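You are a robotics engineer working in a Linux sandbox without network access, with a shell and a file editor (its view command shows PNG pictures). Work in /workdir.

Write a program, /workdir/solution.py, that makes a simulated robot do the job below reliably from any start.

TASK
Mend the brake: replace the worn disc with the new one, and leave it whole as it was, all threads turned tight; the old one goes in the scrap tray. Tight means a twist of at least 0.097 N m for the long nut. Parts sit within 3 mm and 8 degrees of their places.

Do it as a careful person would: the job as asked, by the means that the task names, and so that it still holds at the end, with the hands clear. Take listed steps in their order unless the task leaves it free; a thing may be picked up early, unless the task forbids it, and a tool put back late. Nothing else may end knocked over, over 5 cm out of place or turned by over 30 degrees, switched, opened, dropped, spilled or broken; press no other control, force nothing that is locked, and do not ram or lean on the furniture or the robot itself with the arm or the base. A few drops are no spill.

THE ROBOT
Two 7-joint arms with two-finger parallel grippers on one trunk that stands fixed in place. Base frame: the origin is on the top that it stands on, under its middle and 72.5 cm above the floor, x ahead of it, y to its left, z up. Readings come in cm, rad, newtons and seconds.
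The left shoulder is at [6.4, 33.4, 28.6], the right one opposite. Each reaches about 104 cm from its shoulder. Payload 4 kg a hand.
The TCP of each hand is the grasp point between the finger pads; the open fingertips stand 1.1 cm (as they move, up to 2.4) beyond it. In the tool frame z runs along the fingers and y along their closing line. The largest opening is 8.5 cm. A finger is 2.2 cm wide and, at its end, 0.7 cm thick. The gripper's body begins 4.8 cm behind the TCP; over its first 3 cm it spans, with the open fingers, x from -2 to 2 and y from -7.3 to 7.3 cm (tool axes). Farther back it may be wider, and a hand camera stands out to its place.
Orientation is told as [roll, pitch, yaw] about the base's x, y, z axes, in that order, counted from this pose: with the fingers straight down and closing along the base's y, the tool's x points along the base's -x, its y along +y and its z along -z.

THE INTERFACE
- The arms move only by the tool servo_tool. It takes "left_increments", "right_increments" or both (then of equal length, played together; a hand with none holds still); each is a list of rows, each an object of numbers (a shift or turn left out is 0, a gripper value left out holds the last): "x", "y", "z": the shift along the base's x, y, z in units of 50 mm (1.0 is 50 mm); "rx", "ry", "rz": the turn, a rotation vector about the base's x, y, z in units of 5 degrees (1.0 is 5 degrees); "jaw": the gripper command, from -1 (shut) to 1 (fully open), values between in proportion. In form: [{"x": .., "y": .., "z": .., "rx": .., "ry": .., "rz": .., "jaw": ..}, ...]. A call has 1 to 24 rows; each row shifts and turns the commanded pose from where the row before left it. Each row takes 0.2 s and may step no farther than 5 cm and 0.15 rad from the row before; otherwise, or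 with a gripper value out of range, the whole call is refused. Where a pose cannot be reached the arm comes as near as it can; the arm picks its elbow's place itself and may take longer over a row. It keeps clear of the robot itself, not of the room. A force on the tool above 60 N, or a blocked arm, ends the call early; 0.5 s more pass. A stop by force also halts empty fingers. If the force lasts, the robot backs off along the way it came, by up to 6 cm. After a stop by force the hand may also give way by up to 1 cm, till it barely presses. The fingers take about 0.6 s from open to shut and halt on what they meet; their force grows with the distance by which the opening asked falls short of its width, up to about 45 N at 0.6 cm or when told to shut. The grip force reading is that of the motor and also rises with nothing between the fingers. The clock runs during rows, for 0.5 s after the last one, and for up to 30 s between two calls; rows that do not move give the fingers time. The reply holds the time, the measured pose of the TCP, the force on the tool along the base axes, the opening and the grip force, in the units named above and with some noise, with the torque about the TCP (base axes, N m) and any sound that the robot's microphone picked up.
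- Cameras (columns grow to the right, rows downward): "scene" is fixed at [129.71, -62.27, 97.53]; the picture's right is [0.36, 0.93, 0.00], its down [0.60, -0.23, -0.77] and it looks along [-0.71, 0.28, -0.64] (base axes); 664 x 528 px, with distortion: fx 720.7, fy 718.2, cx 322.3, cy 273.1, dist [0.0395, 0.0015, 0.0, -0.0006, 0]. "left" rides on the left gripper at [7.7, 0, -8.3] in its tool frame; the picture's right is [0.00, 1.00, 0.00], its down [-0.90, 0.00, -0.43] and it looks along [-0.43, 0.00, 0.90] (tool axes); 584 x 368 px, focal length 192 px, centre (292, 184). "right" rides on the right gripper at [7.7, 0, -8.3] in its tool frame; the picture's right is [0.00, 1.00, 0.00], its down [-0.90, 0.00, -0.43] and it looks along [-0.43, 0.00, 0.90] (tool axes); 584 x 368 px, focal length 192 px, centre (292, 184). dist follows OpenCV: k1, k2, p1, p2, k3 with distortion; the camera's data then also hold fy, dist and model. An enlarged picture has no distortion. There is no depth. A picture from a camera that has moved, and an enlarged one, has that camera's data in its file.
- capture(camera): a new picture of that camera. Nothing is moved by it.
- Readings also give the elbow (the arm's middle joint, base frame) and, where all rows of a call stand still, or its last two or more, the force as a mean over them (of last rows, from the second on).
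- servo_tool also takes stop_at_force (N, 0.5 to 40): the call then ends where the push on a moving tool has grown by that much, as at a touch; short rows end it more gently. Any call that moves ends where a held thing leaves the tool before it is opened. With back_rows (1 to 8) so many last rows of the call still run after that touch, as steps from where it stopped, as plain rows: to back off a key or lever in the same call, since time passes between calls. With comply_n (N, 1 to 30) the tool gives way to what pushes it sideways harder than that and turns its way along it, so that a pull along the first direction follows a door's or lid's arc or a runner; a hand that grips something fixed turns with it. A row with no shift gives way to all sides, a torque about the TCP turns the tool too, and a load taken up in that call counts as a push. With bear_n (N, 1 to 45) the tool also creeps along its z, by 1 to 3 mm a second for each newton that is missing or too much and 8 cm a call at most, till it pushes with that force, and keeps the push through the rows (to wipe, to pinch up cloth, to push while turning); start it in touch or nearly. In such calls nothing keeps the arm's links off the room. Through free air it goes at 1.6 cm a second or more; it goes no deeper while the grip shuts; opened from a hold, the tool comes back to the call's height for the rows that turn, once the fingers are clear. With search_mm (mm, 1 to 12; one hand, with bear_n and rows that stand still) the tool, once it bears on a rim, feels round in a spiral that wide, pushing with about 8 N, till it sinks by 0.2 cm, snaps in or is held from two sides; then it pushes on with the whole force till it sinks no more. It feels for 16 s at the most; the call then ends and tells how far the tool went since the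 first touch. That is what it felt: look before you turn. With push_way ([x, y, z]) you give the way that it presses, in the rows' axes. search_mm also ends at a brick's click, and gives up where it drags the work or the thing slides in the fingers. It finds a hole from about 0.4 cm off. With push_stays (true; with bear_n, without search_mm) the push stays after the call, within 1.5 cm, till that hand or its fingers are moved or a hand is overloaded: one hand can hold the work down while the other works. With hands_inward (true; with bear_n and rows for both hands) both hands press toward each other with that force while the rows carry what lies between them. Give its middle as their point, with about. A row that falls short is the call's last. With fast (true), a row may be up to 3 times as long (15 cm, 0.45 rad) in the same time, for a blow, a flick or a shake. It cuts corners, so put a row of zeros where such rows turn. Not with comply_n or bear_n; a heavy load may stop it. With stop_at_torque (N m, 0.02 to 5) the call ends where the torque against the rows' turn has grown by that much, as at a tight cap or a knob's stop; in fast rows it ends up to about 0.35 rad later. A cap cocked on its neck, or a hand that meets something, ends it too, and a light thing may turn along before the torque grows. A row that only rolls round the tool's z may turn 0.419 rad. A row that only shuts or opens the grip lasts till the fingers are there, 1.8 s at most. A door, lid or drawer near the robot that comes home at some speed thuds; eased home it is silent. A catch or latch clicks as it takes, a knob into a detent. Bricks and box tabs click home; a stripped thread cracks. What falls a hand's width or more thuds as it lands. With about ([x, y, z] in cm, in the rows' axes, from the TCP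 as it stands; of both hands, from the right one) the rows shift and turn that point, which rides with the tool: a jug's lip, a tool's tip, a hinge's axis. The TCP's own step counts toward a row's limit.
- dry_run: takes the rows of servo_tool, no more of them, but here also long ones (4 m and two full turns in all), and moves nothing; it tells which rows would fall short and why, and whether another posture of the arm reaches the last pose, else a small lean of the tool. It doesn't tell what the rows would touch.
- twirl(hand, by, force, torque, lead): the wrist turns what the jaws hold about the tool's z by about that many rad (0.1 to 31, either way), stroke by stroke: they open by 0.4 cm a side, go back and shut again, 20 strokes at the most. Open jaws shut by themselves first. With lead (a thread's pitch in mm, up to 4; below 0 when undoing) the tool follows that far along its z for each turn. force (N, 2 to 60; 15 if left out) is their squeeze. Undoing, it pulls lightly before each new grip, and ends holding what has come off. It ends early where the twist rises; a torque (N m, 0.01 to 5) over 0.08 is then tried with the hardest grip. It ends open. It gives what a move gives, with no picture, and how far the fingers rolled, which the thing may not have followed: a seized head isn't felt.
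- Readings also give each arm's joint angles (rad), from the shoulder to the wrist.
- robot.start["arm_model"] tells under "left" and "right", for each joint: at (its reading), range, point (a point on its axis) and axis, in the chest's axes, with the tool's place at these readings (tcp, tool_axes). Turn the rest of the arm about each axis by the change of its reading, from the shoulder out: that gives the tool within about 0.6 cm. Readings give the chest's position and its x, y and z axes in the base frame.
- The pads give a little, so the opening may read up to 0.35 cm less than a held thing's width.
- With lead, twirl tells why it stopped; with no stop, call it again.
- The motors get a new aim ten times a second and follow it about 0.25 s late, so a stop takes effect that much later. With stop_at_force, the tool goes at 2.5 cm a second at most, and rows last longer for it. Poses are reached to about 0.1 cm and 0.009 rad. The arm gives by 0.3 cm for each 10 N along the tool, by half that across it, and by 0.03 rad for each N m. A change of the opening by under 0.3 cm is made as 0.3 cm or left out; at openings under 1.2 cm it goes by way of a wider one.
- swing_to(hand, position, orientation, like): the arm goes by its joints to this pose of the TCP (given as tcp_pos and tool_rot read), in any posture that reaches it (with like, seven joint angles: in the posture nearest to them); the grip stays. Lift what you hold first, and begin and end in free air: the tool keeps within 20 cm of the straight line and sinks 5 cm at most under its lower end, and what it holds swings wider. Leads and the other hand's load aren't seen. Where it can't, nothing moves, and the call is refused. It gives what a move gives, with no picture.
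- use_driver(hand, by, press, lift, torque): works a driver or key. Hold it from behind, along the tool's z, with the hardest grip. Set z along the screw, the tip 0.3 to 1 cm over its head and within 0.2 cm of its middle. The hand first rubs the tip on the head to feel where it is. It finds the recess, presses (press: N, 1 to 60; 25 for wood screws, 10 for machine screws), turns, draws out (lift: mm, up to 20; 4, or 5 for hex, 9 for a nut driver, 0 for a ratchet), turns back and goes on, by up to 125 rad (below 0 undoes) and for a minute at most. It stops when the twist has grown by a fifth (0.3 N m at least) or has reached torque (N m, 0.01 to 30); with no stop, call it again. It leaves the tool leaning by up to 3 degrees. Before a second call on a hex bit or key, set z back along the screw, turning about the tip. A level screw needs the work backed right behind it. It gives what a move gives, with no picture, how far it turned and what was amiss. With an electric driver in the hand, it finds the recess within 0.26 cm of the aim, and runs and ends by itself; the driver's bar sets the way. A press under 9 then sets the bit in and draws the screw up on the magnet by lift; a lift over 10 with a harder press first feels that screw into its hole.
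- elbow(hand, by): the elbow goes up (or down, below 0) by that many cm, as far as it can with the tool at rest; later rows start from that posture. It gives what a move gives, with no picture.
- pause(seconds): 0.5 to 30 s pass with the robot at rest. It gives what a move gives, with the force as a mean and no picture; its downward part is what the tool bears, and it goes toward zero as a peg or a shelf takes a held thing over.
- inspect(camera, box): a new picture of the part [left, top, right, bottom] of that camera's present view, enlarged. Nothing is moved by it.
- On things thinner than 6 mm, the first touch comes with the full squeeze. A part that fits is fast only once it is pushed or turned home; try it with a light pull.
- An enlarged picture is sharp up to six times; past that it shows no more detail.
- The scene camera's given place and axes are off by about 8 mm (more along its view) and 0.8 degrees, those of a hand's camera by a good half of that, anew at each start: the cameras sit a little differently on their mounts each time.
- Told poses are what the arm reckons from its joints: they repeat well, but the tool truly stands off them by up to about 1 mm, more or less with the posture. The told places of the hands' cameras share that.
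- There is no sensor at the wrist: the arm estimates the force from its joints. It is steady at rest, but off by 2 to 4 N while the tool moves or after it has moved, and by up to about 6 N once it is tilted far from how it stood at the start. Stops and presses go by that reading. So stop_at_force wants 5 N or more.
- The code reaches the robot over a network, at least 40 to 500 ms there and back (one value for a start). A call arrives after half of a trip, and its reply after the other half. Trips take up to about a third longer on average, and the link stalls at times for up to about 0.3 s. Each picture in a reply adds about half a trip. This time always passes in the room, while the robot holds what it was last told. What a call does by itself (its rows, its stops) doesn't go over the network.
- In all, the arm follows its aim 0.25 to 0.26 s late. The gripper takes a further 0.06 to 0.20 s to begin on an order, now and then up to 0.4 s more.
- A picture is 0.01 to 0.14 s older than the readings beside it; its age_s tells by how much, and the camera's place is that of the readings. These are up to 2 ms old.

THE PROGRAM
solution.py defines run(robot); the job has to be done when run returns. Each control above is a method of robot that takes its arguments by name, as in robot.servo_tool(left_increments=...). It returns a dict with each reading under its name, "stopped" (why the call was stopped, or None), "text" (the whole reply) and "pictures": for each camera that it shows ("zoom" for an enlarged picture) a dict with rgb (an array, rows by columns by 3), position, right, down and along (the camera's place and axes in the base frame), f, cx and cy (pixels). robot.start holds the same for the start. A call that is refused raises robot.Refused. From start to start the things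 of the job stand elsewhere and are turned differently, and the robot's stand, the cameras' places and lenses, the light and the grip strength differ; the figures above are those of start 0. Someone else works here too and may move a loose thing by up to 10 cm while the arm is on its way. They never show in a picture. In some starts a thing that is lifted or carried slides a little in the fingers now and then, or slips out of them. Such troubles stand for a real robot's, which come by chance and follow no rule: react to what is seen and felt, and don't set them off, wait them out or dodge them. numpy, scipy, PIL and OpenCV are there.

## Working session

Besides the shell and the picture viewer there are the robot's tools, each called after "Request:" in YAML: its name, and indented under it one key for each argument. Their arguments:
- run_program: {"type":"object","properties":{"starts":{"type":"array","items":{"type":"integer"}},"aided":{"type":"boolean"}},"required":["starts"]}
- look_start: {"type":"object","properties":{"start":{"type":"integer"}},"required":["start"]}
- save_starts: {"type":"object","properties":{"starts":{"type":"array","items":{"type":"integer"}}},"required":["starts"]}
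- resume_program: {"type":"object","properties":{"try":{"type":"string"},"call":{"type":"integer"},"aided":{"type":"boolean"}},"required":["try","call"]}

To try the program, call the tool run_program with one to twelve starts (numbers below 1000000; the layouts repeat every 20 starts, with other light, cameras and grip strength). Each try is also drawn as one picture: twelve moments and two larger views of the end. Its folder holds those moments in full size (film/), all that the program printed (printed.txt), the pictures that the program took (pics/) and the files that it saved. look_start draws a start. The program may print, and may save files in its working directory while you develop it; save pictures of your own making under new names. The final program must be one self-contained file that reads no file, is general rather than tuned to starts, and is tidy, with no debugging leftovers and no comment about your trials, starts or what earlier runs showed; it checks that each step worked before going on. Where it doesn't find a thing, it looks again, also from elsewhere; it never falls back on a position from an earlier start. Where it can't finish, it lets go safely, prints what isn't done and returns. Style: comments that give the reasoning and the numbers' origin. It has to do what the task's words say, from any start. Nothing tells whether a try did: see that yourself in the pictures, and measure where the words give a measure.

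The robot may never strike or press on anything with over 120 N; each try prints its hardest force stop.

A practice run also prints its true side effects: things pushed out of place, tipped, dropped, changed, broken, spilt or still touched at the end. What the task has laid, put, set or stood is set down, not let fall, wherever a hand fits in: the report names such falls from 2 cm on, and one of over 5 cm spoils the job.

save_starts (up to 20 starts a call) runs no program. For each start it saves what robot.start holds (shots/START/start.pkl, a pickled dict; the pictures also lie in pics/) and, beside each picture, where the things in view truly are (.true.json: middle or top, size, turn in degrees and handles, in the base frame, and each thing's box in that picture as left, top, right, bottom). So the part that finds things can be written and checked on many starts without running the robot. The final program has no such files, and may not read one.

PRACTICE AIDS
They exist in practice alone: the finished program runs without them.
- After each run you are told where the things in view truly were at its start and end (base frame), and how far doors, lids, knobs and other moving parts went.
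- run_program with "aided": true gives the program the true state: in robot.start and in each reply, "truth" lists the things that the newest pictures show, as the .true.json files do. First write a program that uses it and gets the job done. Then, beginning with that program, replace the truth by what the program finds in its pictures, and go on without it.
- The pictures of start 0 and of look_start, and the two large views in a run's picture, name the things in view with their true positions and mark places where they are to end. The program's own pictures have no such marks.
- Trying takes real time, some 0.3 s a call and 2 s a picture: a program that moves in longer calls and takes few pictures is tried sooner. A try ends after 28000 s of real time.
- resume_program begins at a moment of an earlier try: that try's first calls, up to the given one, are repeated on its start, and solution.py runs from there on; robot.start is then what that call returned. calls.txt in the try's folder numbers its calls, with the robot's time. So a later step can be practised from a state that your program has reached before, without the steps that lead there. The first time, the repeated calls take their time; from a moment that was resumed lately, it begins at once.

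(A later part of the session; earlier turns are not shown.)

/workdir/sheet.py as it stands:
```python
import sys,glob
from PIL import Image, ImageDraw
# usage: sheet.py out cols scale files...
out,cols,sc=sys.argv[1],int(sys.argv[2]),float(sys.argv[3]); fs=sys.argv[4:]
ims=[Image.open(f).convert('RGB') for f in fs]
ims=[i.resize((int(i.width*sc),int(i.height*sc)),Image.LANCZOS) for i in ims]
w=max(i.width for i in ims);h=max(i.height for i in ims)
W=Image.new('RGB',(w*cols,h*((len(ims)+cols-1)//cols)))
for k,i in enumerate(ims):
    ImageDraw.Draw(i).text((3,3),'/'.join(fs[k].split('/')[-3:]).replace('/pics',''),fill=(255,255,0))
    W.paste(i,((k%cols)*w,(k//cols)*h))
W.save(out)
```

```bash
cd /workdir; cut -c1-330 runs/003_start5/printed.txt; cat runs/003_start5/calls.txt | cut -c1-200; ls runs/003_start5/pics
```

```text
[{'name': 'new disc', 'centre': [34.4, -28.5, 1.1], 'size': [7.6, 7.6, 2.1], 'yaw': 52.0, 'tilt': 0, 'foot_top_z': [0.0, 2.1]}, {'name': 'brake hood', 'centre': [55.0, -18.0, 14.0], 'size': [12.5, 12.5, 8.6], 'yaw': 0.0, 'tilt': 0, 'foot_top_z': [9.7, 18.3]}, {'name': 'scrap tray', 'top': [88.9, -16.1, 0.4], 'size': [14.8, 12.8]
above t 2.8 p [55.01, -17.91, 30.05] r [-0.002, 0.002, 0.0] F [-2.0, -1.1, 1.2] T [0.03, -0.24, 0.15] o 8.53 gf 0.1 q [2.838, -0.723, 1.967, 1.239, 0.656, 1.576, 2.386] stop None
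time: 2.8
left_tcp_pos: [53.77, 8.08, 33.13]
left_tool_rot: [0.0, 0.0, 0.0]
left_ft_force: [-0.9, -0.1, -0.1]
left_torque: [-0.03, -0.12, -0.02]
left_opening: 8.53
left_grip_force: 0.0
left_joint angles: [0.267, 0.602, -0.447, 1.0, 0.248, 1.587, 2.503]
left_elbow: [28.89, 27.29, 63.41]
right_tcp_pos: [55.01, -17.91, 30.05]
right_tool_rot: [-0.002, 0.002, 0.0]
right_ft_force: [-2.0, -1.1, 1.2]
right_torque: [0.03, -0.24, 0.15]
right_opening: 8.53
right_grip_force: 0.1
right_joint angles: [2.838, -0.723, 1.967, 1.239, 0.656, 1.576, 2.386]
right_elbow: [32.6, -39.79, 60.51]
right joints allow a turn about the tool's z of: [5.585, -0.873]
chest position: [-0.0, -0.0, 28.58]
chest axes: [[1.0, 0.0001, 0.0], [-0.0001, 1.0, 0.0], [0.0, 0.0, 1.0]]
dict_keys([])
down t 5.8 p [55.02, -17.9, 18.47] r [0.0, -0.002, 0.002] F [-2.3, -1.2, 13.5] T [0.05, 0.34, 0.28] o 5.72 gf 2.7 q [2.826, -0.82, 2.051, 1.484, 0.744, 1.29, 2.292] stop None
grip t 8.5 p [55.09, -17.99, 18.8] r [0.002, -0.005, 0.002] F [-2.0, 0.7, 18.3] T [-0.21, 0.19, 0.13] o 3.8 gf 34.8 q [2.82, -0.817, 2.046, 1.48, 0.742, 1.293, 2.297] stop None
time: 8.5
left_tcp_pos: [53.76, 8.09, 33.15]
left_tool_rot: [0.0, 0.0, 0.0]
left_ft_force: [-0.8, -0.3, -0.4]
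left_mean force: [-0.79, -0.26, -0.11]
left_torque: [0.0, -0.13, -0.01]
left_opening: 8.53
left_grip_force: 0.2
left_joint angles: [0.267, 0.602, -0.447, 1.0, 0.248, 1.587, 2.503]
left_elbow: [28.89, 27.29, 63.41]
right_tcp_pos: [55.09, -17.99, 18.8]
right_tool_rot: [0.002, -0.005, 0.002]
right_ft_force: [-2.0, 0.7, 18.3]
right_mean force: [-2.13, -0.26, 17.05]
right_torque: [-0.21, 0.19, 0.13]
right_opening: 3.8
right_grip_force: 34.8
right_joint angles: [2.82, -0.817, 2.046, 1.48, 0.742, 1.293, 2.297]
right_elbow: [35.22, -41.2, 57.79]
right joints allow a turn about the tool's z of: [5.585, -1.047]
chest position: [-0.01, -0.0, 28.58]
chest axes: [[1.0, 0.0, 0.0003], [0.0, 1.0, -0.0001], [-0.0003, 0.0001, 1.0]]
lift1 t 9.5 p [55.09, -17.99, 18.8] r [0.002, -0.005, 0.002] F [-0.3, 1.1, 13.4] T [-0.17, 0.02, 0.29] o 3.8 gf 35.0 q [2.82, -0.817, 2.044, 1.48, 0.742, 1.293, 2.295] stop None
lift2 t 11.8 p [54.83, -18.05, 29.28] r [0.003, 0.0, 0.004] F [-0.9, 0.8, -1.9] T [0.01, -0.05, 0.09] o 3.8 gf 35.1 q [2.826, -0.716, 1.979, 1.271, 0.644, 1.541, 2.391] stop None
pause t 13.5 p [54.84, -18.08, 29.26] r [0.003, 0.0, 0.002] F [-0.8, 0.7, -1.7] T [0.02, -0.03, 0.1] o 3.8 gf 35.4 q [2.826, -0.716, 1.979, 1.272, 0.644, 1.541, 2.391] stop None
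 t 15.8 p [61.71, -12.34, 29.55] r [0.0, 0.0, 0.002] F [-0.3, 0.1, -0.8] T [0.02, 0.07, 0.17] o 3.8 gf 34.1 q [3.065, -1.026, 1.649, 0.855, 1.1, 1.864, 2.318] stop None
 t 16.8 p [61.97, -12.34, 29.26] r [0.005, -0.004, -0.003] F [-1.3, 0.7, -0.3] T [-0.16, -0.15, 0.13] o 3.8 gf 34.9 q [3.06, -1.023, 1.674, 0.86, 1.08, 1.843, 2.32] stop None
set t 22.1 p [63.18, -11.98, 27.43] r [0.019, -0.012, -0.024] F [-0.5, -0.2, -1.1] T [0.1, 0.07, 0.16] o 3.8 gf 34.9 q [3.058, -1.051, 1.684, 0.864, 1.093, 1.799, 2.306] stop None
time: 22.1
left_tcp_pos: [53.77, 8.08, 33.13]
left_tool_rot: [0.0, 0.0, 0.0]
left_ft_force: [-1.1, -0.3, -0.1]
left_torque: [0.01, -0.17, -0.03]
left_opening: 8.53
left_grip_force: 0.0
left_joint angles: [0.267, 0.602, -0.449, 1.0, 0.248, 1.587, 2.503]
left_elbow: [28.9, 27.4, 63.4]
right_tcp_pos: [63.18, -11.98, 27.43]
right_tool_rot: [0.019, -0.012, -0.024]
right_ft_force: [-0.5, -0.2, -1.1]
right_torque: [0.1, 0.07, 0.16]
right_opening: 3.8
right_grip_force: 34.9
right_joint angles: [3.058, -1.051, 1.684, 0.864, 1.093, 1.799, 2.306]
right_elbow: [42.21, -34.8, 49.98]
right hand out of reach, approached as far as the arm can: row 3 (row 3: joint 1 at its end (1 is at the shoulder); short by 0.4 cm and 0.0 rad)
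right joints allow a turn about the tool's z of: [5.236, -0.698]
chest position: [-0.0, -0.0, 28.58]
chest axes: [[1.0, 0.0, 0.0], [0.0, 1.0, 0.0], [0.0, 0.0, 1.0]]
 t 24.3 p [63.29, -11.93, 27.42] r [0.019, -0.012, -0.023] F [-0.5, 0.8, 0.8] T [0.05, -0.03, 0.22] o 6.01 gf 0.1 q [3.06, -1.061, 1.658, 0.86, 1.117, 1.81, 2.302] stop None
 t 25.9 p [54.92, -18.06, 25.97] r [0.019, -0.016, -0.03] F [0.2, -0.4, 3.1] T [0.26, 0.24, -0.02] o 8.53 gf 0.1 q [2.745, -0.997, 1.531, 1.372, 1.014, 1.686, 2.086] stop None
[{'name': 'new disc', 'centre': [34.4, -28.5, 1.1], 'size': [7.6, 7.6, 2.1], 'yaw': 52.0, 'tilt': 0, 'foot_top_z': [0.0, 2.1]}, {'name': 'brake magnet', 'centre': [55.0, -17.0, 13.3], 'size': [10.3, 9.6, 3.9], 'yaw': 0.0, 'tilt': 0, 'foot_top_z': [11.4, 15.3]}, {'name': 'long nut', 'centre': [55.0, -13.0, 14.4], 'size': [1.5, 1.
[{'name': 'new disc', 'centre': [34.4, -28.5, 1.1], 'size': [7.6, 7.6, 2.1], 'yaw': 52.0, 'tilt': 0, 'foot_top_z': [0.0, 2.1]}, {'name': 'brake magnet', 'centre': [55.0, -17.0, 13.3], 'size': [10.3, 9.6, 3.9], 'yaw': 0.0, 'tilt': 0, 'foot_top_z': [11.4, 15.3]}, {'name': 'long nut', 'centre': [55.0, -13.0, 14.4], 'size': [1.5, 1.
 t 28.7 p [62.1, -17.95, 23.93] r [0.019, -0.009, -0.03] F [-1.9, -0.4, 1.8] T [-0.04, -0.02, 0.18] o 8.53 gf 0.0 q [2.862, -1.084, 1.616, 1.105, 1.108, 1.726, 2.257] stop None
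[{'name': 'new disc', 'centre': [34.4, -28.5, 1.1], 'size': [7.6, 7.6, 2.1], 'yaw': 52.0, 'tilt': 0, 'foot_top_z': [0.0, 2.1]}, {'name': 'brake magnet', 'centre': [55.0, -17.0, 13.3], 'size': [10.3, 9.6, 3.9], 'yaw': 0.0, 'tilt': 0, 'foot_top_z': [11.4, 15.3]}, {'name': 'long nut', 'centre': [55.0, -13.0, 14.4], 'size': [1.5, 1.
1 2.8 s servo_tool
2 3.1 s capture
3 3.4 s inspect
4 5.8 s servo_tool
5 6.0 s capture
6 6.5 s inspect
7 8.5 s servo_tool
8 9.5 s servo_tool
9 11.8 s servo_tool
10 13.5 s pause
11 15.8 s servo_tool
12 16.8 s servo_tool
13 18.1 s servo_tool
14 19.4 s servo_tool
15 20.8 s servo_tool
16 22.1 s servo_tool
17 23.4 s servo_tool
18 24.3 s servo_tool
19 25.9 s servo_tool
20 26.1 s capture
21 26.4 s inspect
22 26.8 s capture
23 27.1 s inspect
24 28.7 s servo_tool
25 28.9 s capture
26 29.3 s inspect
000_left.json
000_left.png
000_right.json
000_right.png
000_scene.json
000_scene.png
002_right.json
002_right.png
003_zoom.json
003_zoom.png
006_right.json
006_right.png
007_zoom.json
007_zoom.png
024_right.json
024_right.png
025_zoom.json
025_zoom.png
026_scene.json
026_scene.png
027_zoom.json
027_zoom.png
029_right.json
029_right.png
030_zoom.json
030_zoom.png
```

View /workdir/runs/003_start5/film.png

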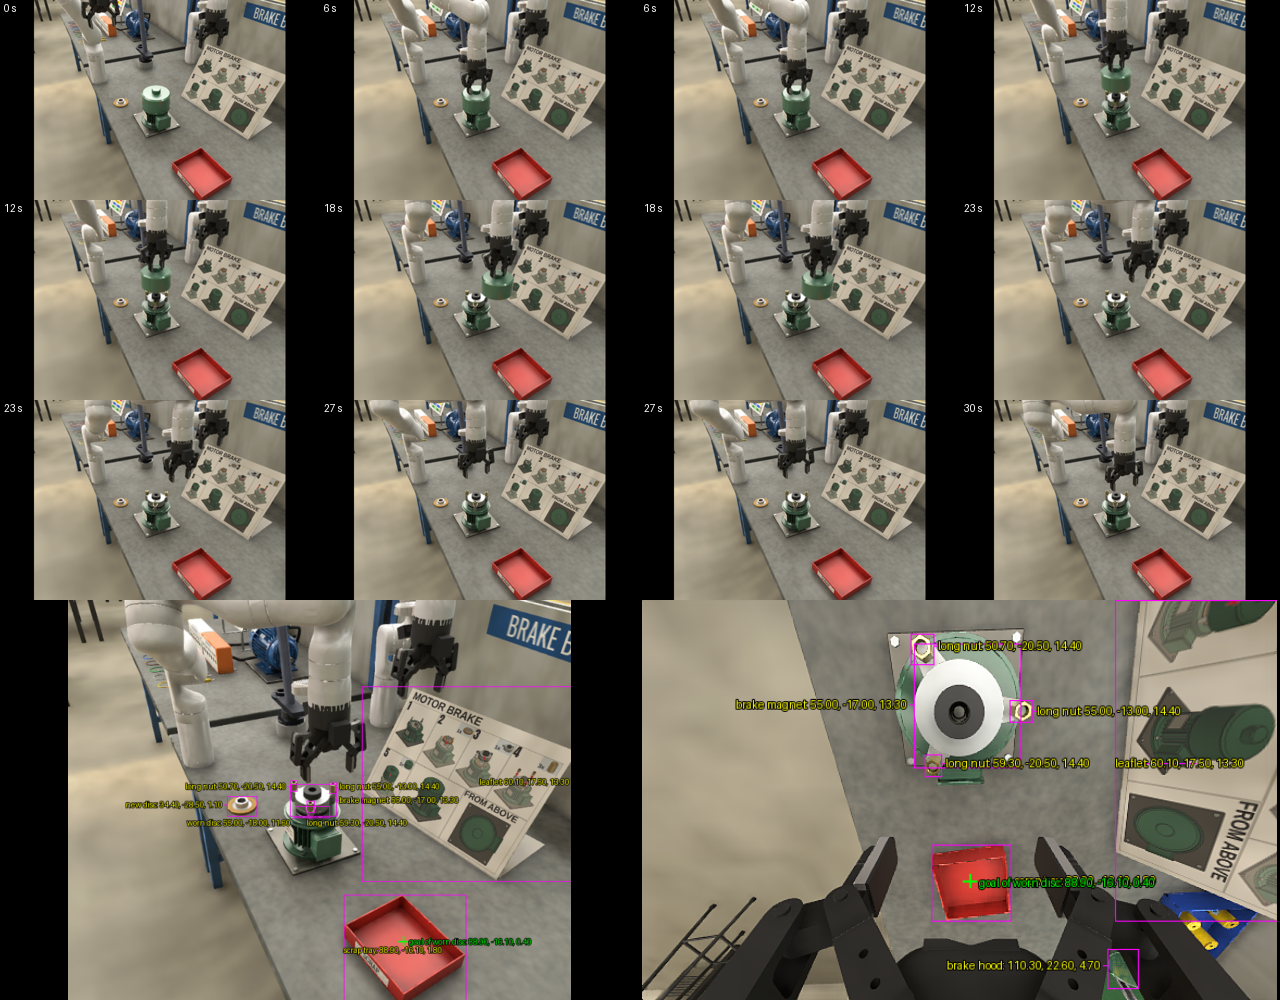

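```bash
cd /workdir; python3 sheet.py pics/a.png 3 1 runs/003_start5/pics/{003,007,025,027,030}_zoom.png runs/003_start5/pics/006_right.png; python3 - <<'E'
import pickle
for s in range(20):
    st=pickle.load(open(f'shots/{s}/start.pkl','rb'))
    print(s, st['right_joint angles'], st['left_joint angles'], st['pictures']['right']['rgb'].shape, st['pictures']['right']['f'],st['pictures']['left']['f'], [k for k in st['pictures']['right'] if k not in ('rgb','position','right','down','along','f','cx','cy','age_s')])
E
```

```text
0 [0.34, 0.209, 0.902, 1.571, -0.166, 1.44, -2.569] [0.852, 0.62, 0.213, 0.759, -0.126, 1.77, 2.436] (368, 584, 3) 192.4 192.4 []
1 [2.007, -0.49, 1.222, 1.651, 0.463, 1.66, 2.356] [0.501, 0.469, -0.248, 0.857, 0.11, 1.824, 2.447] (368, 584, 3) 192.4 192.4 []
2 [1.649, -0.403, 1.045, 1.618, 0.351, 1.724, 2.559] [0.546, 0.764, -0.255, 0.63, 0.178, 1.761, 2.445] (368, 584, 3) 192.4 192.4 []
3 [-0.117, -0.007, 0.133, 1.468, 0.002, 1.681, -2.894] [0.642, 0.562, -0.169, 0.878, 0.089, 1.707, 2.365] (368, 584, 3) 192.4 192.4 []
4 [1.653, -0.398, 1.065, 1.646, 0.349, 1.689, 2.56] [0.621, 0.468, -0.045, 0.939, 0.021, 1.733, 2.484] (368, 584, 3) 192.4 192.4 []
5 [1.609, -0.44, 0.998, 1.67, 0.37, 1.712, 2.538] [0.267, 0.602, -0.447, 1.0, 0.248, 1.587, 2.503] (368, 584, 3) 192.4 192.4 []
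6 [-0.148, 0.26, 0.599, 1.342, -0.147, 1.583, -2.409] [0.71, 0.578, -0.063, 0.833, 0.035, 1.73, 2.384] (368, 584, 3) 192.4 192.4 []
7 [-0.009, 0.344, 0.771, 1.356, -0.236, 1.534, -2.382] [0.949, 0.646, 0.349, 0.885, -0.209, 1.639, 2.461] (368, 584, 3) 192.4 192.4 []
8 [0.682, 0.429, 1.372, 1.485, -0.421, 1.566, -2.47] [0.407, 0.707, -0.89, 0.864, 0.538, 1.752, 2.089] (368, 584, 3) 192.4 192.4 []
9 [1.642, -0.408, 1.045, 1.644, 0.353, 1.702, 2.555] [0.583, 0.445, -0.073, 0.949, 0.03, 1.745, 2.498] (368, 584, 3) 192.4 192.4 []
10 [1.426, -0.14, 0.833, 1.607, 0.103, 1.627, 2.55] [0.602, 0.476, -0.091, 0.915, 0.042, 1.752, 2.466] (368, 584, 3) 192.4 192.4 []
11 [0.007, 0.182, 0.581, 1.567, -0.103, 1.421, -2.559] [0.852, 0.485, -0.105, 0.873, 0.049, 1.785, 2.21] (368, 584, 3) 192.4 192.4 []
12 [0.562, 0.272, 1.103, 1.405, -0.243, 1.609, -2.627] [0.48, 0.723, -0.318, 0.719, 0.209, 1.723, 2.452] (368, 584, 3) 192.4 192.4 []
13 [0.709, 0.353, 1.407, 1.504, -0.347, 1.574, -2.456] [0.459, 0.435, -0.267, 1.007, 0.112, 1.71, 2.456] (368, 584, 3) 192.4 192.4 []
14 [1.614, -0.435, 0.991, 1.627, 0.368, 1.751, 2.541] [0.445, 0.665, -0.265, 0.81, 0.162, 1.684, 2.505] (368, 584, 3) 192.4 192.4 []
15 [0.183, 0.415, 0.908, 1.356, -0.325, 1.522, -2.445] [0.614, 0.771, -0.098, 0.707, 0.07, 1.665, 2.464] (368, 584, 3) 192.4 192.4 []
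16 [1.943, -0.545, 1.159, 1.759, 0.496, 1.613, 2.321] [0.557, 0.707, -0.101, 0.757, 0.066, 1.681, 2.515] (368, 584, 3) 192.4 192.4 []
17 [0.791, 0.339, -0.009, 1.314, 0.003, 1.489, 2.342] [0.314, 0.471, 1.04, 1.342, -0.401, 1.548, -2.456] (368, 584, 3) 192.4 192.4 []
18 [1.97, -0.572, 1.173, 1.801, 0.522, 1.587, 2.283] [0.634, 0.539, -0.113, 0.738, 0.061, 1.864, 2.428] (368, 584, 3) 192.4 192.4 []
19 [0.438, 0.236, 1.061, 1.379, -0.204, 1.642, -2.546] [0.325, 0.597, -0.354, 0.929, 0.195, 1.644, 2.534] (368, 584, 3) 192.4 192.4 []
```

View /workdir/pics/a.png

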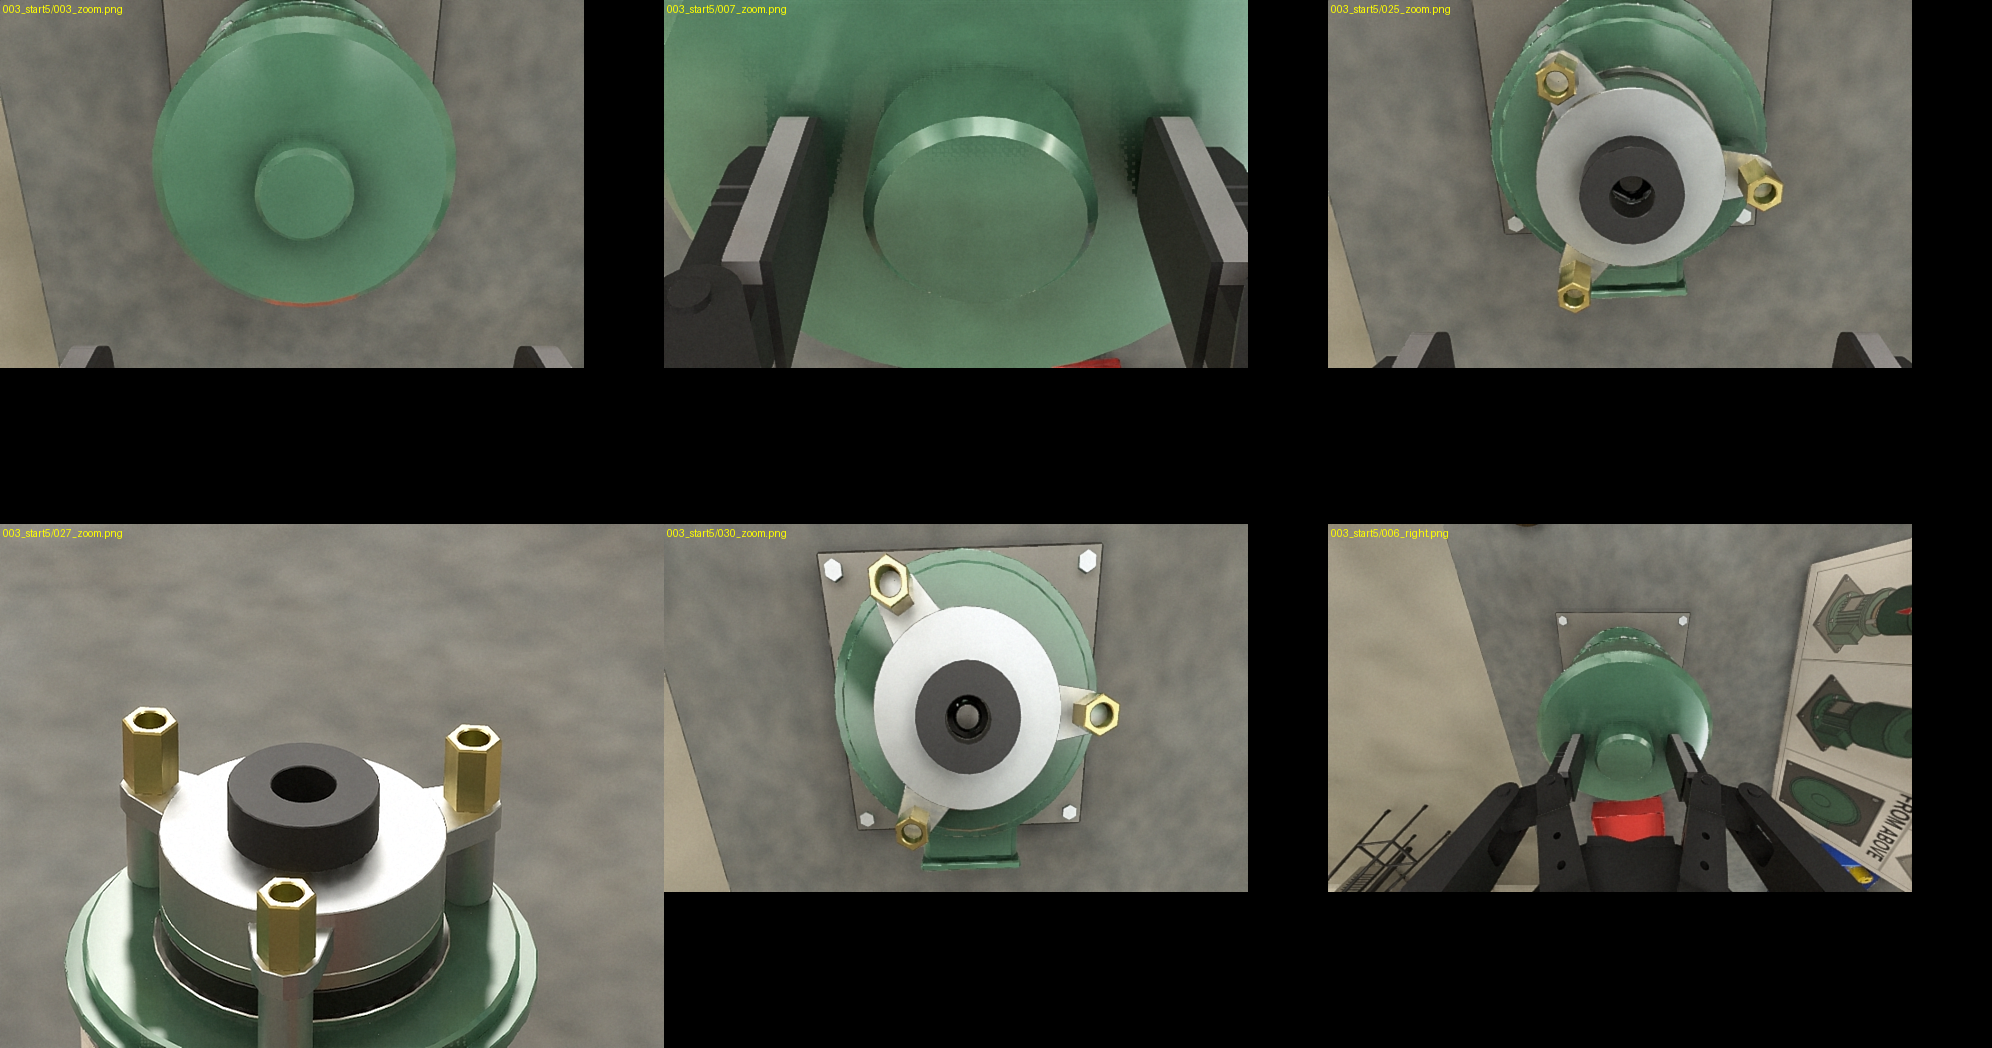

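```bash
cd /workdir; cat > dev/kin.py <<'E'
import numpy as np, pickle
from scipy.spatial.transform import Rotation as Rot
def rodr(a,t):
    K=np.array([[0,-a[2],a[1]],[a[2],0,-a[0]],[-a[1],a[0],0]])
    return np.eye(3)+np.sin(t)*K+(1-np.cos(t))*K@K
class Kin:
    def __init__(s,start,hand):
        m=start['arm_model'][hand]; C=np.array(start['chest axes']).T; o=np.array(start['chest position'])
        s.q0=np.array(m['at']); s.lim=np.array(m['range'])
        s.pt=np.array(m['point'])@C.T+o; ax=np.array(m['axis'])@C.T; s.ax=ax/np.linalg.norm(ax,axis=1)[:,None]
        s.tcp=C@m['tcp']+o; s.R=C@np.array(m['tool_axes']).T
    def fk(s,q):
        R=np.eye(3);t=np.zeros(3);P=[];A=[]
        for i in range(7):
            P.append(R@s.pt[i]+t);A.append(R@s.ax[i])
            Ri=rodr(s.ax[i],q[i]-s.q0[i]); t=t+R@(s.pt[i]-Ri@s.pt[i]); R=R@Ri
        return R@s.tcp+t,R@s.R,np.array(P),np.array(A)
if __name__=='__main__':
    np.set_printoptions(precision=3,suppress=True)
    st=pickle.load(open('shots/5/start.pkl','rb'))
    for h in ('right','left'):
        k=Kin(st,h)
        for q in ([0]*7,[0,0.5,0,1.5,0,np.pi-2,0],[0.3,0.5,0,1.5,0,np.pi-2,0],[0,0.5,0,1.5,0,np.pi-2,0.3]):
            p,R,P,A=k.fk(q); print(h,q,p,Rot.from_matrix(R@np.diag([-1,1,-1])).as_euler('xyz'))
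        p,R,P,A=k.fk([0]*7); print(P,A,R)
    k=Kin(st,'right');print(k.fk([2.838, -0.723, 1.967, 1.239, 0.656, 1.576, 2.386])[0])
E
python3 dev/kin.py
```

```text
right [0, 0, 0, 0, 0, 0, 0] [  6.011 -32.877 133.047] [-3.142  0.    -0.001]
right [0, 0.5, 0, 1.5, 0, 1.1415926535897931, 0] [ 54.733 -32.896  21.471] [-0.    -0.     3.141]
right [0.3, 0.5, 0, 1.5, 0, 1.1415926535897931, 0] [ 52.525 -18.495  21.471] [-0.    -0.    -2.842]
right [0, 0.5, 0, 1.5, 0, 1.1415926535897931, 0.3] [ 54.733 -32.897  21.471] [-0.    -0.    -2.842]
[[  5.987 -33.002  15.75 ]
 [  5.986 -33.543  28.58 ]
 [  5.992 -34.18   49.623]
 [  5.991 -33.545  70.662]
 [  5.998 -32.906  91.5  ]
 [  5.997 -32.892 102.097]
 [  6.005 -32.877 118.847]] [[ 0.  0.  1.]
 [ 0.  1.  0.]
 [ 0. -0. -1.]
 [ 0.  1.  0.]
 [-0.  0. -1.]
 [ 0.  1.  0.]
 [-0.  0. -1.]] [[-1.    -0.001  0.   ]
 [ 0.001 -1.    -0.   ]
 [ 0.    -0.     1.   ]]
left [0, 0, 0, 0, 0, 0, 0] [  6.023  32.857 133.041] [-3.142  0.    -0.   ]
left [0, 0.5, 0, 1.5, 0, 1.1415926535897931, 0] [54.766 32.842 21.476] [ 0.    -0.     3.141]
left [0.3, 0.5, 0, 1.5, 0, 1.1415926535897931, 0] [52.543 18.441 21.476] [ 0.    -0.     2.841]
left [0, 0.5, 0, 1.5, 0, 1.1415926535897931, 0.3] [54.767 32.843 21.476] [ 0.    -0.     2.841]
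[[  6.013  32.998  15.75 ]
 [  6.011  33.536  28.58 ]
 [  6.016  34.172  49.619]
 [  6.019  33.532  70.66 ]
 [  6.015  32.896  91.501]
 [  6.018  32.871 102.091]
 [  6.02   32.857 118.841]] [[ 0.  0. -1.]
 [ 0.  1.  0.]
 [ 0. -0.  1.]
 [ 0.  1.  0.]
 [ 0.  0.  1.]
 [ 0.  1.  0.]
 [ 0. -0.  1.]] [[-1. -0.  0.]
 [ 0. -1. -0.]
 [ 0. -0.  1.]]
[ 54.993 -17.943  30.05 ]
```

```bash
cd /workdir; cat > dev/base.py <<'E'
import numpy as np, pickle
from scipy.spatial.transform import Rotation as Rot
R0=np.diag([-1.,1,-1])
np.set_printoptions(precision=3,suppress=True,linewidth=200)
def wrap(a): return (a+np.pi)%(2*np.pi)-np.pi
class Arm:
    def __init__(s,robot,hand):
        s.r=robot; s.h=hand; s.last=robot.start; s.sync()
    def sync(s): s.cp=s.p; s.cR=s.R
    def take(s,rep):
        s.last=rep; return rep
    @property
    def p(s): return np.array(s.last[s.h+'_tcp_pos'],float)
    @property
    def R(s): return Rot.from_euler('xyz',s.last[s.h+'_tool_rot'])
    def g(s,k): return s.last[s.h+'_'+k]
    def show(s,tag=''):
        extra=[l for l in s.last['text'].split('\n') if not l.startswith(('left_','right_','chest','time')) and 'joints allow' not in l]
        print(tag,'t',s.last['time'],'p',s.g('tcp_pos'),'r',s.g('tool_rot'),'F',s.g('ft_force'),'T',s.g('torque'),'o',s.g('opening'),'gf',s.g('grip_force'),'q',np.round(s.g('joint angles'),2),s.last['stopped'] or '',extra or '')
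    def rows(s,rows,**kw):
        return s.take(s.r.servo_tool(**{s.h+'_increments':rows},**kw))
    def planar(s,p,yaw):
        S=np.array([6,-33 if s.h=='right' else 33,28.58]); w=np.array(p)+[0,0,30.95]-S
        az=np.arctan2(w[1],w[0]); D=np.linalg.norm(w); L1,L2=42.08,31.44
        q4=np.arccos((D*D-L1*L1-L2*L2)/2/L1/L2); q2=np.arctan2(np.hypot(w[0],w[1]),w[2])-np.arctan2(L2*np.sin(q4),L1+L2*np.cos(q4))
        return [float(x) for x in [az if s.h=='right' else -az,q2,0,q4,0,np.pi-q2-q4,wrap(yaw-np.pi-az)]]
    def swing(s,p,yaw):
        s.take(s.r.swing_to(hand=s.h,position=[float(x) for x in p],orientation=[0,0,float(wrap(yaw))],like=s.planar(p,yaw))); s.sync()
    def move(s,p=None,yaw=None,rpy=None,step=3.0,jaw=None,**kw):
        p=s.cp if p is None else np.array(p,float)
        if yaw is not None: rpy=[0,0,yaw]
        R=s.cR if rpy is None else Rot.from_euler('xyz',rpy)
        rv=(R*s.cR.inv()).as_rotvec()
        d=p-s.cp
        n=int(max(1,np.ceil(np.linalg.norm(d)/step),np.ceil(np.linalg.norm(rv)/0.14)))
        a=d/n/5; b=np.degrees(rv)/n/5
        row=dict(x=a[0],y=a[1],z=a[2],rx=b[0],ry=b[1],rz=b[2])
        row={k:float(v) for k,v in row.items()}
        if jaw is not None: row['jaw']=jaw/8.5*2-1
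        s.cp=p;s.cR=R
        while n>0:
            k=min(n,24); n-=k
            s.rows([row]*k,**kw)
            if s.last['stopped'] or 'out of reach' in s.last['text']:
                s.sync()
                if not kw: s.show('FAIL'); raise SystemError
                break
        return s.last
    def fix(s,p,yaw=None):
        s.sync(); s.move(p,yaw)
    def jaw(s,cm):
        return s.rows([{'jaw':float(np.clip(cm/8.5*2-1,-1,1))}])
    def zoom(s,P,half,cam=None):
        cam=cam or s.h
        c=s.r.capture(camera=cam)['pictures'][cam]
        d=np.array(P)-c['position']; z=d@c['along']
        u=c['cx']+c['f']*(d@c['right'])/z; v=c['cy']+c['f']*(d@c['down'])/z
        H,W=c['rgb'].shape[:2]
        h=c['f']*half/z; w=h*W/H
        r=s.r.inspect(camera=cam,box=[int(max(0,u-w)),int(max(0,v-h)),int(min(W,u+w)),int(min(H,v+h))])
        return r
def tr(rep):
    for t in rep.get('truth',[]):
        if 'centre' in t and t['name'] not in('leaflet','scrap tray'): print('    ',t['name'],t['centre'],t['yaw'],t['tilt'],t['foot_top_z'])
E
cat > dev/e2.py <<'E'
def run(robot):
    a=Arm(robot,'right')
    c=np.array([45,-18,0.])
    Y=np.pi
    a.swing(c+[0,0,32],Y); a.show('swing')
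    for i in range(3):
        a.fix(c+[0,0,32],Y); a.show('fix')
    for i in range(6):
        a.move(a.cp+[0.03,0.03,0]); a.show('small %s'%a.cp)
    a.fix(c+[0,0,32],Y)
    a.move(c+[0,0,19.2],jaw=6); a.show('down')
    a.jaw(0); a.show('grip')
    a.move(c+[0,0,29],step=1.5); a.show('lift2')
    a.move([60,-32,29]); a.show()
    a.move([60,-32,10.2]); a.show()
    a.move([60,-32,8.5],stop_at_force=6,step=0.3); a.show('set')
    a.jaw(6); a.show()
    a.move([60,-32,24]); a.show()
    n=c+[4.33,-2.5,0]
    a.move(n+[0,0,24],jaw=2.5); a.show()
    a.move(n+[0,0,18.5]); a.show()
    a.zoom(n+[0,0,15.4],2)
    a.move(n+[0,0,16.6]); a.show()
    a.fix(n+[0,0,16.6],Y); a.show()
    a.zoom(n+[0,0,15.4],2)
    for i in range(4):
        a.take(robot.twirl(hand='right',by=-20,lead=-1.25)); a.show('twirl')
        tr(a.zoom(n+[0,0,15.4],2))
        if a.g('opening')<1.7: break
    a.zoom(n+[0,0,15.4],5,'scene')
E
cat dev/base.py dev/e2.py > solution.py
```

```text
(no output)
```

Request:
run_program:
  starts: [8]
  aided: true

```text
start 8: the program crashed; ended at 0 s after 1 calls; force stops 0; side effects: none; picture: runs/004_start8/film.png
truly, at the start (base frame, cm): new disc middle [22.0, -29.5, 1.1], turned 73.0 degrees; brake hood middle [45.0, -18.0, 14.0], turned 0.0 degrees; scrap tray top [72.0, -16.4, 0.4], turned 12.0 degrees; leaflet middle [41.6, 4.9, 13.3], turned -3.0 degrees
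truly, at the end (base frame, cm): new disc middle [22.0, -29.5, 1.1], turned 73.0 degrees; brake hood middle [45.0, -18.0, 14.0], turned 0.0 degrees; scrap tray top [72.0, -16.4, 0.4], turned 12.0 degrees; leaflet middle [41.6, 4.9, 13.3], turned -3.0 degrees
Traceback (most recent call last):
  File "solution.py", line 69, in run
    a.swing(c+[0,0,32],Y); a.show('swing')
    ~~~~~~~^^^^^^^^^^^^^^
  File "solution.py", line 28, in swing
    s.take(s.r.swing_to(hand=s.h,position=[float(x) for x in p],orientation=[0,0,float(wrap(yaw))],like=s.planar(p,yaw))); s.sync()
           ~~~~~~~~~~~~^^^^^^^^^^^^^^^^^^^^^^^^^^^^^^^^^^^^^^^^^^^^^^^^^^^^^^^^^^^^^^^^^^^^^^^^^^^^^^^^^^^^^^^^^^^^^^^^^
Refused: it found no way there; nothing moved
```

```bash
cd /workdir; cat runs/004*/printed.txt | cut -c1-600
```

```text
Traceback (most recent call last):
  File "solution.py", line 69, in run
    a.swing(c+[0,0,32],Y); a.show('swing')
    ~~~~~~~^^^^^^^^^^^^^^
  File "solution.py", line 28, in swing
    s.take(s.r.swing_to(hand=s.h,position=[float(x) for x in p],orientation=[0,0,float(wrap(yaw))],like=s.planar(p,yaw))); s.sync()
           ~~~~~~~~~~~~^^^^^^^^^^^^^^^^^^^^^^^^^^^^^^^^^^^^^^^^^^^^^^^^^^^^^^^^^^^^^^^^^^^^^^^^^^^^^^^^^^^^^^^^^^^^^^^^^
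Refused: it found no way there; nothing moved
```

```bash
cd /workdir; sed -i "s/^    Y=np.pi/    Y=np.pi\n    l=Arm(robot,'left'); l.move([45,-4,44]); l.move([48,22,44]); l.show('left')/" dev/e2.py; cat dev/base.py dev/e2.py > solution.py
```

```text
(no output)
```

Request:
run_program:
  starts: [8]
  aided: true

```text
start 8: the program ran to its end; ended at 232 s after 40 calls; force stops 0; side effects: bk nut2 is still touched; picture: runs/005_start8/film.png
truly, at the start (base frame, cm): new disc middle [22.0, -29.5, 1.1], turned 73.0 degrees; brake hood middle [45.0, -18.0, 14.0], turned 0.0 degrees; scrap tray top [72.0, -16.4, 0.4], turned 12.0 degrees; leaflet middle [41.6, 4.9, 13.3], turned -3.0 degrees
truly, at the end (base frame, cm): new disc middle [22.0, -29.5, 1.1], turned 73.0 degrees; brake magnet middle [45.0, -17.0, 13.3], turned 0.0 degrees; long nut middle [45.0, -13.0, 14.4], turned 0.0 degrees; long nut middle [40.7, -20.5, 14.4], turned 0.0 degrees; long nut middle [49.3, -20.5, 15.6], turned 50.0 degrees; brake hood middle [60.0, -32.0, 4.3], turned 0.0 degrees; worn disc middle [45.0, -18.0, 11.6], turned 0.0 degrees; scrap tray top [72.0, -16.4, 0.4], turned 12.0 degrees; leaflet middle [41.6, 4.9, 13.3], turned -3.0 degrees; scrap tray middle [72.0, -16.4, 1.8], turned 12.0 degrees
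[49.25, -20.49, 23.96] r [0.004, 0.008, -3.141] F [-1.0, 1.0, -0.9] T [-0.1, -0.12, -0.09] o 2.53 gf 0.1 q [ 0.29  0.39  0.01  1.59  0.    1.15 -0.28]  
 t 36.7 p [49.29, -20.49, 18.44] r [0.002, 0.005, -3.142] F [0.0, 2.2, -0.5] T [-0.39, -0.09, -0.18] o 2.53 gf 0.1 q [ 0.29  0.45  0.01  1.69 -0.    1.   -0.28]  
 t 38.1 p [49.33, -20.49, 16.58] r [0.002, 0.005, -3.142] F [-0.5, 1.6, -1.7] T [-0.34, -0.1, -0.03] o 2.53 gf 0.0 q [ 0.29  0.48  0.01  1.72 -0.    0.94 -0.28]  
 t 39.0 p [49.34, -20.51, 16.61] r [-0.004, -0.002, 3.141] F [-0.2, 1.9, -1.8] T [-0.25, -0.1, 0.0] o 2.53 gf 0.1 q [ 0.28  0.48  0.01  1.71 -0.01  0.95 -0.27]  
twirl t 113.9 p [49.3, -20.52, 16.86] r [-0.003, -0.011, 0.868] F [-1.8, 0.0, -2.2] T [0.03, -0.22, -0.08] o 2.13 gf 0.0 q [-0.39  0.76 -1.13  1.69  0.74  1.17  3.07]  ['fingers rolled: -16.581', 'strokes: 6']
     new disc [22.0, -29.5, 1.1] 73.0 0 [0.0, 2.1]
     brake magnet [45.0, -17.0, 13.3] 0.0 0 [11.4, 15.3]
     long nut [45.0, -13.0, 14.4] 0.0 0 [13.4, 15.4]
     long nut [40.7, -20.5, 14.4] 0.0 0 [13.4, 15.4]
     long nut [49.3, -20.5, 14.7] -130.0 0 [13.7, 15.7]
     brake hood [60.0, -32.0, 4.3] 0.0 0 [0.0, 8.6]
     worn disc [45.0, -18.0, 11.6] 0.0 0 [10.5, 12.6]
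twirl t 180.9 p [49.29, -20.56, 17.08] r [0.004, -0.017, 0.862] F [-1.7, 0.6, -1.1] T [-0.12, -0.24, -0.07] o 2.13 gf 0.1 q [-0.4   0.77 -1.16  1.69  0.75  1.18  3.06]  ['fingers rolled: -12.566', 'strokes: 5']
     new disc [22.0, -29.5, 1.1] 73.0 0 [0.0, 2.1]
     brake magnet [45.0, -17.0, 13.3] 0.0 0 [11.4, 15.3]
     long nut [45.0, -13.0, 14.4] 0.0 0 [13.4, 15.4]
     long nut [40.7, -20.5, 14.4] 0.0 0 [13.4, 15.4]
     long nut [49.3, -20.5, 14.9] -130.0 0 [13.9, 15.9]
     brake hood [60.0, -32.0, 4.3] 0.0 0 [0.0, 8.6]
     worn disc [45.0, -18.0, 11.6] 0.0 0 [10.5, 12.6]
twirl t 230.7 p [49.28, -20.59, 17.81] r [0.007, -0.019, 0.857] F [-1.1, -1.0, -0.9] T [0.09, -0.19, -0.14] o 1.31 gf 38.6 q [-0.44  0.81 -1.25  1.68  0.8   1.24  3.01] it has come off its thread and is still held ['fingers rolled: -9.425', 'strokes: 4', 'stopped: it has come off its thread and is still held']
     new disc [22.0, -29.5, 1.1] 73.0 0 [0.0, 2.1]
     brake magnet [45.0, -17.0, 13.3] 0.0 0 [11.4, 15.3]
     long nut [45.0, -13.0, 14.4] 0.0 0 [13.4, 15.4]
     long nut [40.7, -20.5, 14.4] 0.0 0 [13.4, 15.4]
     long nut [49.3, -20.5, 15.6] 50.0 1 [14.6, 16.6]
     brake hood [60.0, -32.0, 4.3] 0.0 0 [0.0, 8.6]
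     worn disc [45.0, -18.0, 11.6] 0.0 0 [10.5, 12.6]
```

```bash
cd /workdir; cat runs/005*/printed.txt | cut -c1-600
```

```text
left t 3.7 p [47.95, 22.02, 43.98] r [-0.007, 0.0, -0.002] F [-2.5, 0.2, 0.5] T [0.04, -0.52, 0.09] o 8.51 gf 0.2 q [-0.29  0.44 -1.    1.05  0.38  1.82  2.58]  
swing t 10.6 p [45.0, -17.97, 32.0] r [-0.004, -0.002, -3.141] F [-0.3, 1.4, -1.0] T [-0.21, -0.1, -0.02] o 8.51 gf 0.0 q [ 0.36  0.26 -0.01  1.51  0.    1.37 -0.36]  
fix t 11.5 p [45.01, -17.98, 31.99] r [0.002, 0.005, -3.142] F [0.4, 1.6, -1.7] T [-0.3, -0.06, -0.05] o 8.51 gf 0.1 q [ 0.36  0.26 -0.01  1.51  0.    1.36 -0.37]  
fix t 12.3 p [44.94, -18.07, 32.0] r [0.005, -0.005, -3.142] F [0.2, 2.2, -1.6] T [-0.43, -0.01, 0.0] o 8.51 gf 0.1 q [ 0.36  0.27 -0.01  1.5   0.    1.38 -0.37]  
fix t 13.2 p [45.0, -17.99, 31.99] r [-0.004, -0.002, -3.142] F [0.3, 2.5, -2.1] T [-0.44, 0.0, -0.05] o 8.51 gf 0.1 q [ 0.36  0.26 -0.01  1.51 -0.    1.37 -0.36]  
small [ 45.03 -17.97  32.  ] t 14.1 p [45.07, -17.97, 32.03] r [-0.004, -0.002, -3.142] F [-0.1, 2.3, -2.8] T [-0.38, -0.15, -0.08] o 8.51 gf 0.2 q [ 0.36  0.27 -0.01  1.5  -0.    1.37 -0.36]  
small [ 45.06 -17.94  32.  ] t 15.0 p [45.06, -17.97, 32.04] r [-0.004, -0.002, -3.142] F [-0.1, 2.4, -2.9] T [-0.4, -0.13, -0.08] o 8.51 gf 0.0 q [ 0.36  0.27 -0.01  1.5  -0.    1.37 -0.36]  
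small [ 45.09 -17.91  32.  ] t 15.8 p [45.14, -17.86, 32.05] r [-0.004, -0.002, -3.142] F [-0.3, 2.3, -2.3] T [-0.41, -0.11, -0.1] o 8.51 gf 0.1 q [ 0.36  0.27 -0.01  1.5   0.    1.37 -0.36]  
small [ 45.12 -17.88  32.  ] t 16.7 p [45.14, -17.87, 32.05] r [-0.004, -0.002, -3.142] F [-0.3, 2.3, -2.4] T [-0.41, -0.13, -0.1] o 8.51 gf 0.1 q [ 0.36  0.27 -0.01  1.5   0.    1.37 -0.36]  
small [ 45.15 -17.85  32.  ] t 17.6 p [45.18, -17.79, 32.02] r [-0.004, -0.002, -3.142] F [-0.4, 1.9, -2.7] T [-0.43, -0.1, -0.04] o 8.51 gf 0.2 q [ 0.36  0.27 -0.01  1.5   0.    1.37 -0.37]  
small [ 45.18 -17.82  32.  ] t 18.4 p [45.28, -17.83, 32.04] r [-0.004, -0.002, -3.142] F [-1.0, 2.6, -2.6] T [-0.49, -0.12, -0.01] o 8.51 gf 0.2 q [ 0.36  0.27 -0.01  1.5   0.    1.38 -0.36]  
down t 21.0 p [44.97, -17.98, 19.15] r [0.002, 0.003, -3.142] F [-2.1, 2.2, -2.1] T [-0.45, -0.27, -0.06] o 6.0 gf 0.0 q [ 0.36  0.38 -0.01  1.78  0.01  0.97 -0.38]  
grip t 22.8 p [44.94, -18.0, 19.19] r [0.002, 0.005, -3.142] F [-2.1, 1.9, -1.9] T [-0.33, -0.3, 0.06] o 3.8 gf 38.9 q [ 0.36  0.38 -0.01  1.79  0.01  0.97 -0.38]  
lift2 t 24.9 p [44.95, -17.97, 28.95] r [0.002, 0.005, -3.142] F [-1.5, 2.0, -2.8] T [-0.29, -0.16, 0.03] o 3.8 gf 38.3 q [ 0.36  0.28 -0.02  1.59  0.01  1.27 -0.37]  ['heard: pop']
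 t 27.0 p [59.97, -31.98, 28.95] r [0.0, 0.005, -3.142] F [-0.9, -0.3, -5.2] T [0.0, -0.13, -0.11] o 3.8 gf 38.8 q [ 0.05  0.57  0.06  1.13 -0.03  1.44  0.01]  
 t 29.1 p [59.95, -31.97, 10.14] r [0.002, 0.007, -3.142] F [-0.2, 0.9, -2.2] T [-0.15, -0.06, -0.11] o 3.8 gf 38.7 q [ 0.04  0.74  0.05  1.46 -0.04  0.93  0.01]  
set t 30.8 p [59.96, -31.96, 9.47] r [0.002, 0.006, -3.141] F [0.7, 0.2, -3.6] T [-0.15, 0.04, -0.09] o 3.8 gf 38.6 q [ 0.04  0.75  0.05  1.47 -0.04  0.92  0.01] stopped in row 5 (right hand): the force on the tool changed by as much as was asked; the commanded pose now lies on the row's line, as far along as the tool got ["stopped in row 5 (right hand): the force on the tool changed by as much as was asked; the commanded pose now lies on the row's line, as far along as the tool got"]
 t 32.0 p [59.97, -31.95, 9.45] r [0.002, 0.006, -3.141] F [0.8, 0.0, -1.8] T [-0.1, 0.09, -0.06] o 6.0 gf 0.1 q [ 0.04  0.75  0.05  1.47 -0.04  0.92  0.01]  
 t 33.7 p [59.95, -32.03, 24.05] r [0.002, 0.007, 3.142] F [-0.5, -1.1, -2.0] T [0.15, -0.03, -0.01] o 6.0 gf 0.1 q [ 0.04  0.59  0.05  1.25 -0.03  1.29  0.  ]  
 t 35.6 p [49.25, -20.49, 23.96] r [0.004, 0.008, -3.141] F [-1.0, 1.0, -0.9] T [-0.1, -0.12, -0.09] o 2.53 gf 0.1 q [ 0.29  0.39  0.01  1.59  0.    1.15 -0.28]  
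 t 36.7 p [49.29, -20.49, 18.44] r [0.002, 0.005, -3.142] F [0.0, 2.2, -0.5] T [-0.39, -0.09, -0.18] o 2.53 gf 0.1 q [ 0.29  0.45  0.01  1.69 -0.    1.   -0.28]  
 t 38.1 p [49.33, -20.49, 16.58] r [0.002, 0.005, -3.142] F [-0.5, 1.6, -1.7] T [-0.34, -0.1, -0.03] o 2.53 gf 0.0 q [ 0.29  0.48  0.01  1.72 -0.    0.94 -0.28]  
 t 39.0 p [49.34, -20.51, 16.61] r [-0.004, -0.002, 3.141] F [-0.2, 1.9, -1.8] T [-0.25, -0.1, 0.0] o 2.53 gf 0.1 q [ 0.28  0.48  0.01  1.71 -0.01  0.95 -0.27]  
twirl t 113.9 p [49.3, -20.52, 16.86] r [-0.003, -0.011, 0.868] F [-1.8, 0.0, -2.2] T [0.03, -0.22, -0.08] o 2.13 gf 0.0 q [-0.39  0.76 -1.13  1.69  0.74  1.17  3.07]  ['fingers rolled: -16.581', 'strokes: 6']
     new disc [22.0, -29.5, 1.1] 73.0 0 [0.0, 2.1]
     brake magnet [45.0, -17.0, 13.3] 0.0 0 [11.4, 15.3]
     long nut [45.0, -13.0, 14.4] 0.0 0 [13.4, 15.4]
     long nut [40.7, -20.5, 14.4] 0.0 0 [13.4, 15.4]
     long nut [49.3, -20.5, 14.7] -130.0 0 [13.7, 15.7]
     brake hood [60.0, -32.0, 4.3] 0.0 0 [0.0, 8.6]
     worn disc [45.0, -18.0, 11.6] 0.0 0 [10.5, 12.6]
twirl t 180.9 p [49.29, -20.56, 17.08] r [0.004, -0.017, 0.862] F [-1.7, 0.6, -1.1] T [-0.12, -0.24, -0.07] o 2.13 gf 0.1 q [-0.4   0.77 -1.16  1.69  0.75  1.18  3.06]  ['fingers rolled: -12.566', 'strokes: 5']
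     new disc [22.0, -29.5, 1.1] 73.0 0 [0.0, 2.1]
     brake magnet [45.0, -17.0, 13.3] 0.0 0 [11.4, 15.3]
     long nut [45.0, -13.0, 14.4] 0.0 0 [13.4, 15.4]
     long nut [40.7, -20.5, 14.4] 0.0 0 [13.4, 15.4]
     long nut [49.3, -20.5, 14.9] -130.0 0 [13.9, 15.9]
     brake hood [60.0, -32.0, 4.3] 0.0 0 [0.0, 8.6]
     worn disc [45.0, -18.0, 11.6] 0.0 0 [10.5, 12.6]
twirl t 230.7 p [49.28, -20.59, 17.81] r [0.007, -0.019, 0.857] F [-1.1, -1.0, -0.9] T [0.09, -0.19, -0.14] o 1.31 gf 38.6 q [-0.44  0.81 -1.25  1.68  0.8   1.24  3.01] it has come off its thread and is still held ['fingers rolled: -9.425', 'strokes: 4', 'stopped: it has come off its thread and is still held']
     new disc [22.0, -29.5, 1.1] 73.0 0 [0.0, 2.1]
     brake magnet [45.0, -17.0, 13.3] 0.0 0 [11.4, 15.3]
     long nut [45.0, -13.0, 14.4] 0.0 0 [13.4, 15.4]
     long nut [40.7, -20.5, 14.4] 0.0 0 [13.4, 15.4]
     long nut [49.3, -20.5, 15.6] 50.0 1 [14.6, 16.6]
     brake hood [60.0, -32.0, 4.3] 0.0 0 [0.0, 8.6]
     worn disc [45.0, -18.0, 11.6] 0.0 0 [10.5, 12.6]
```

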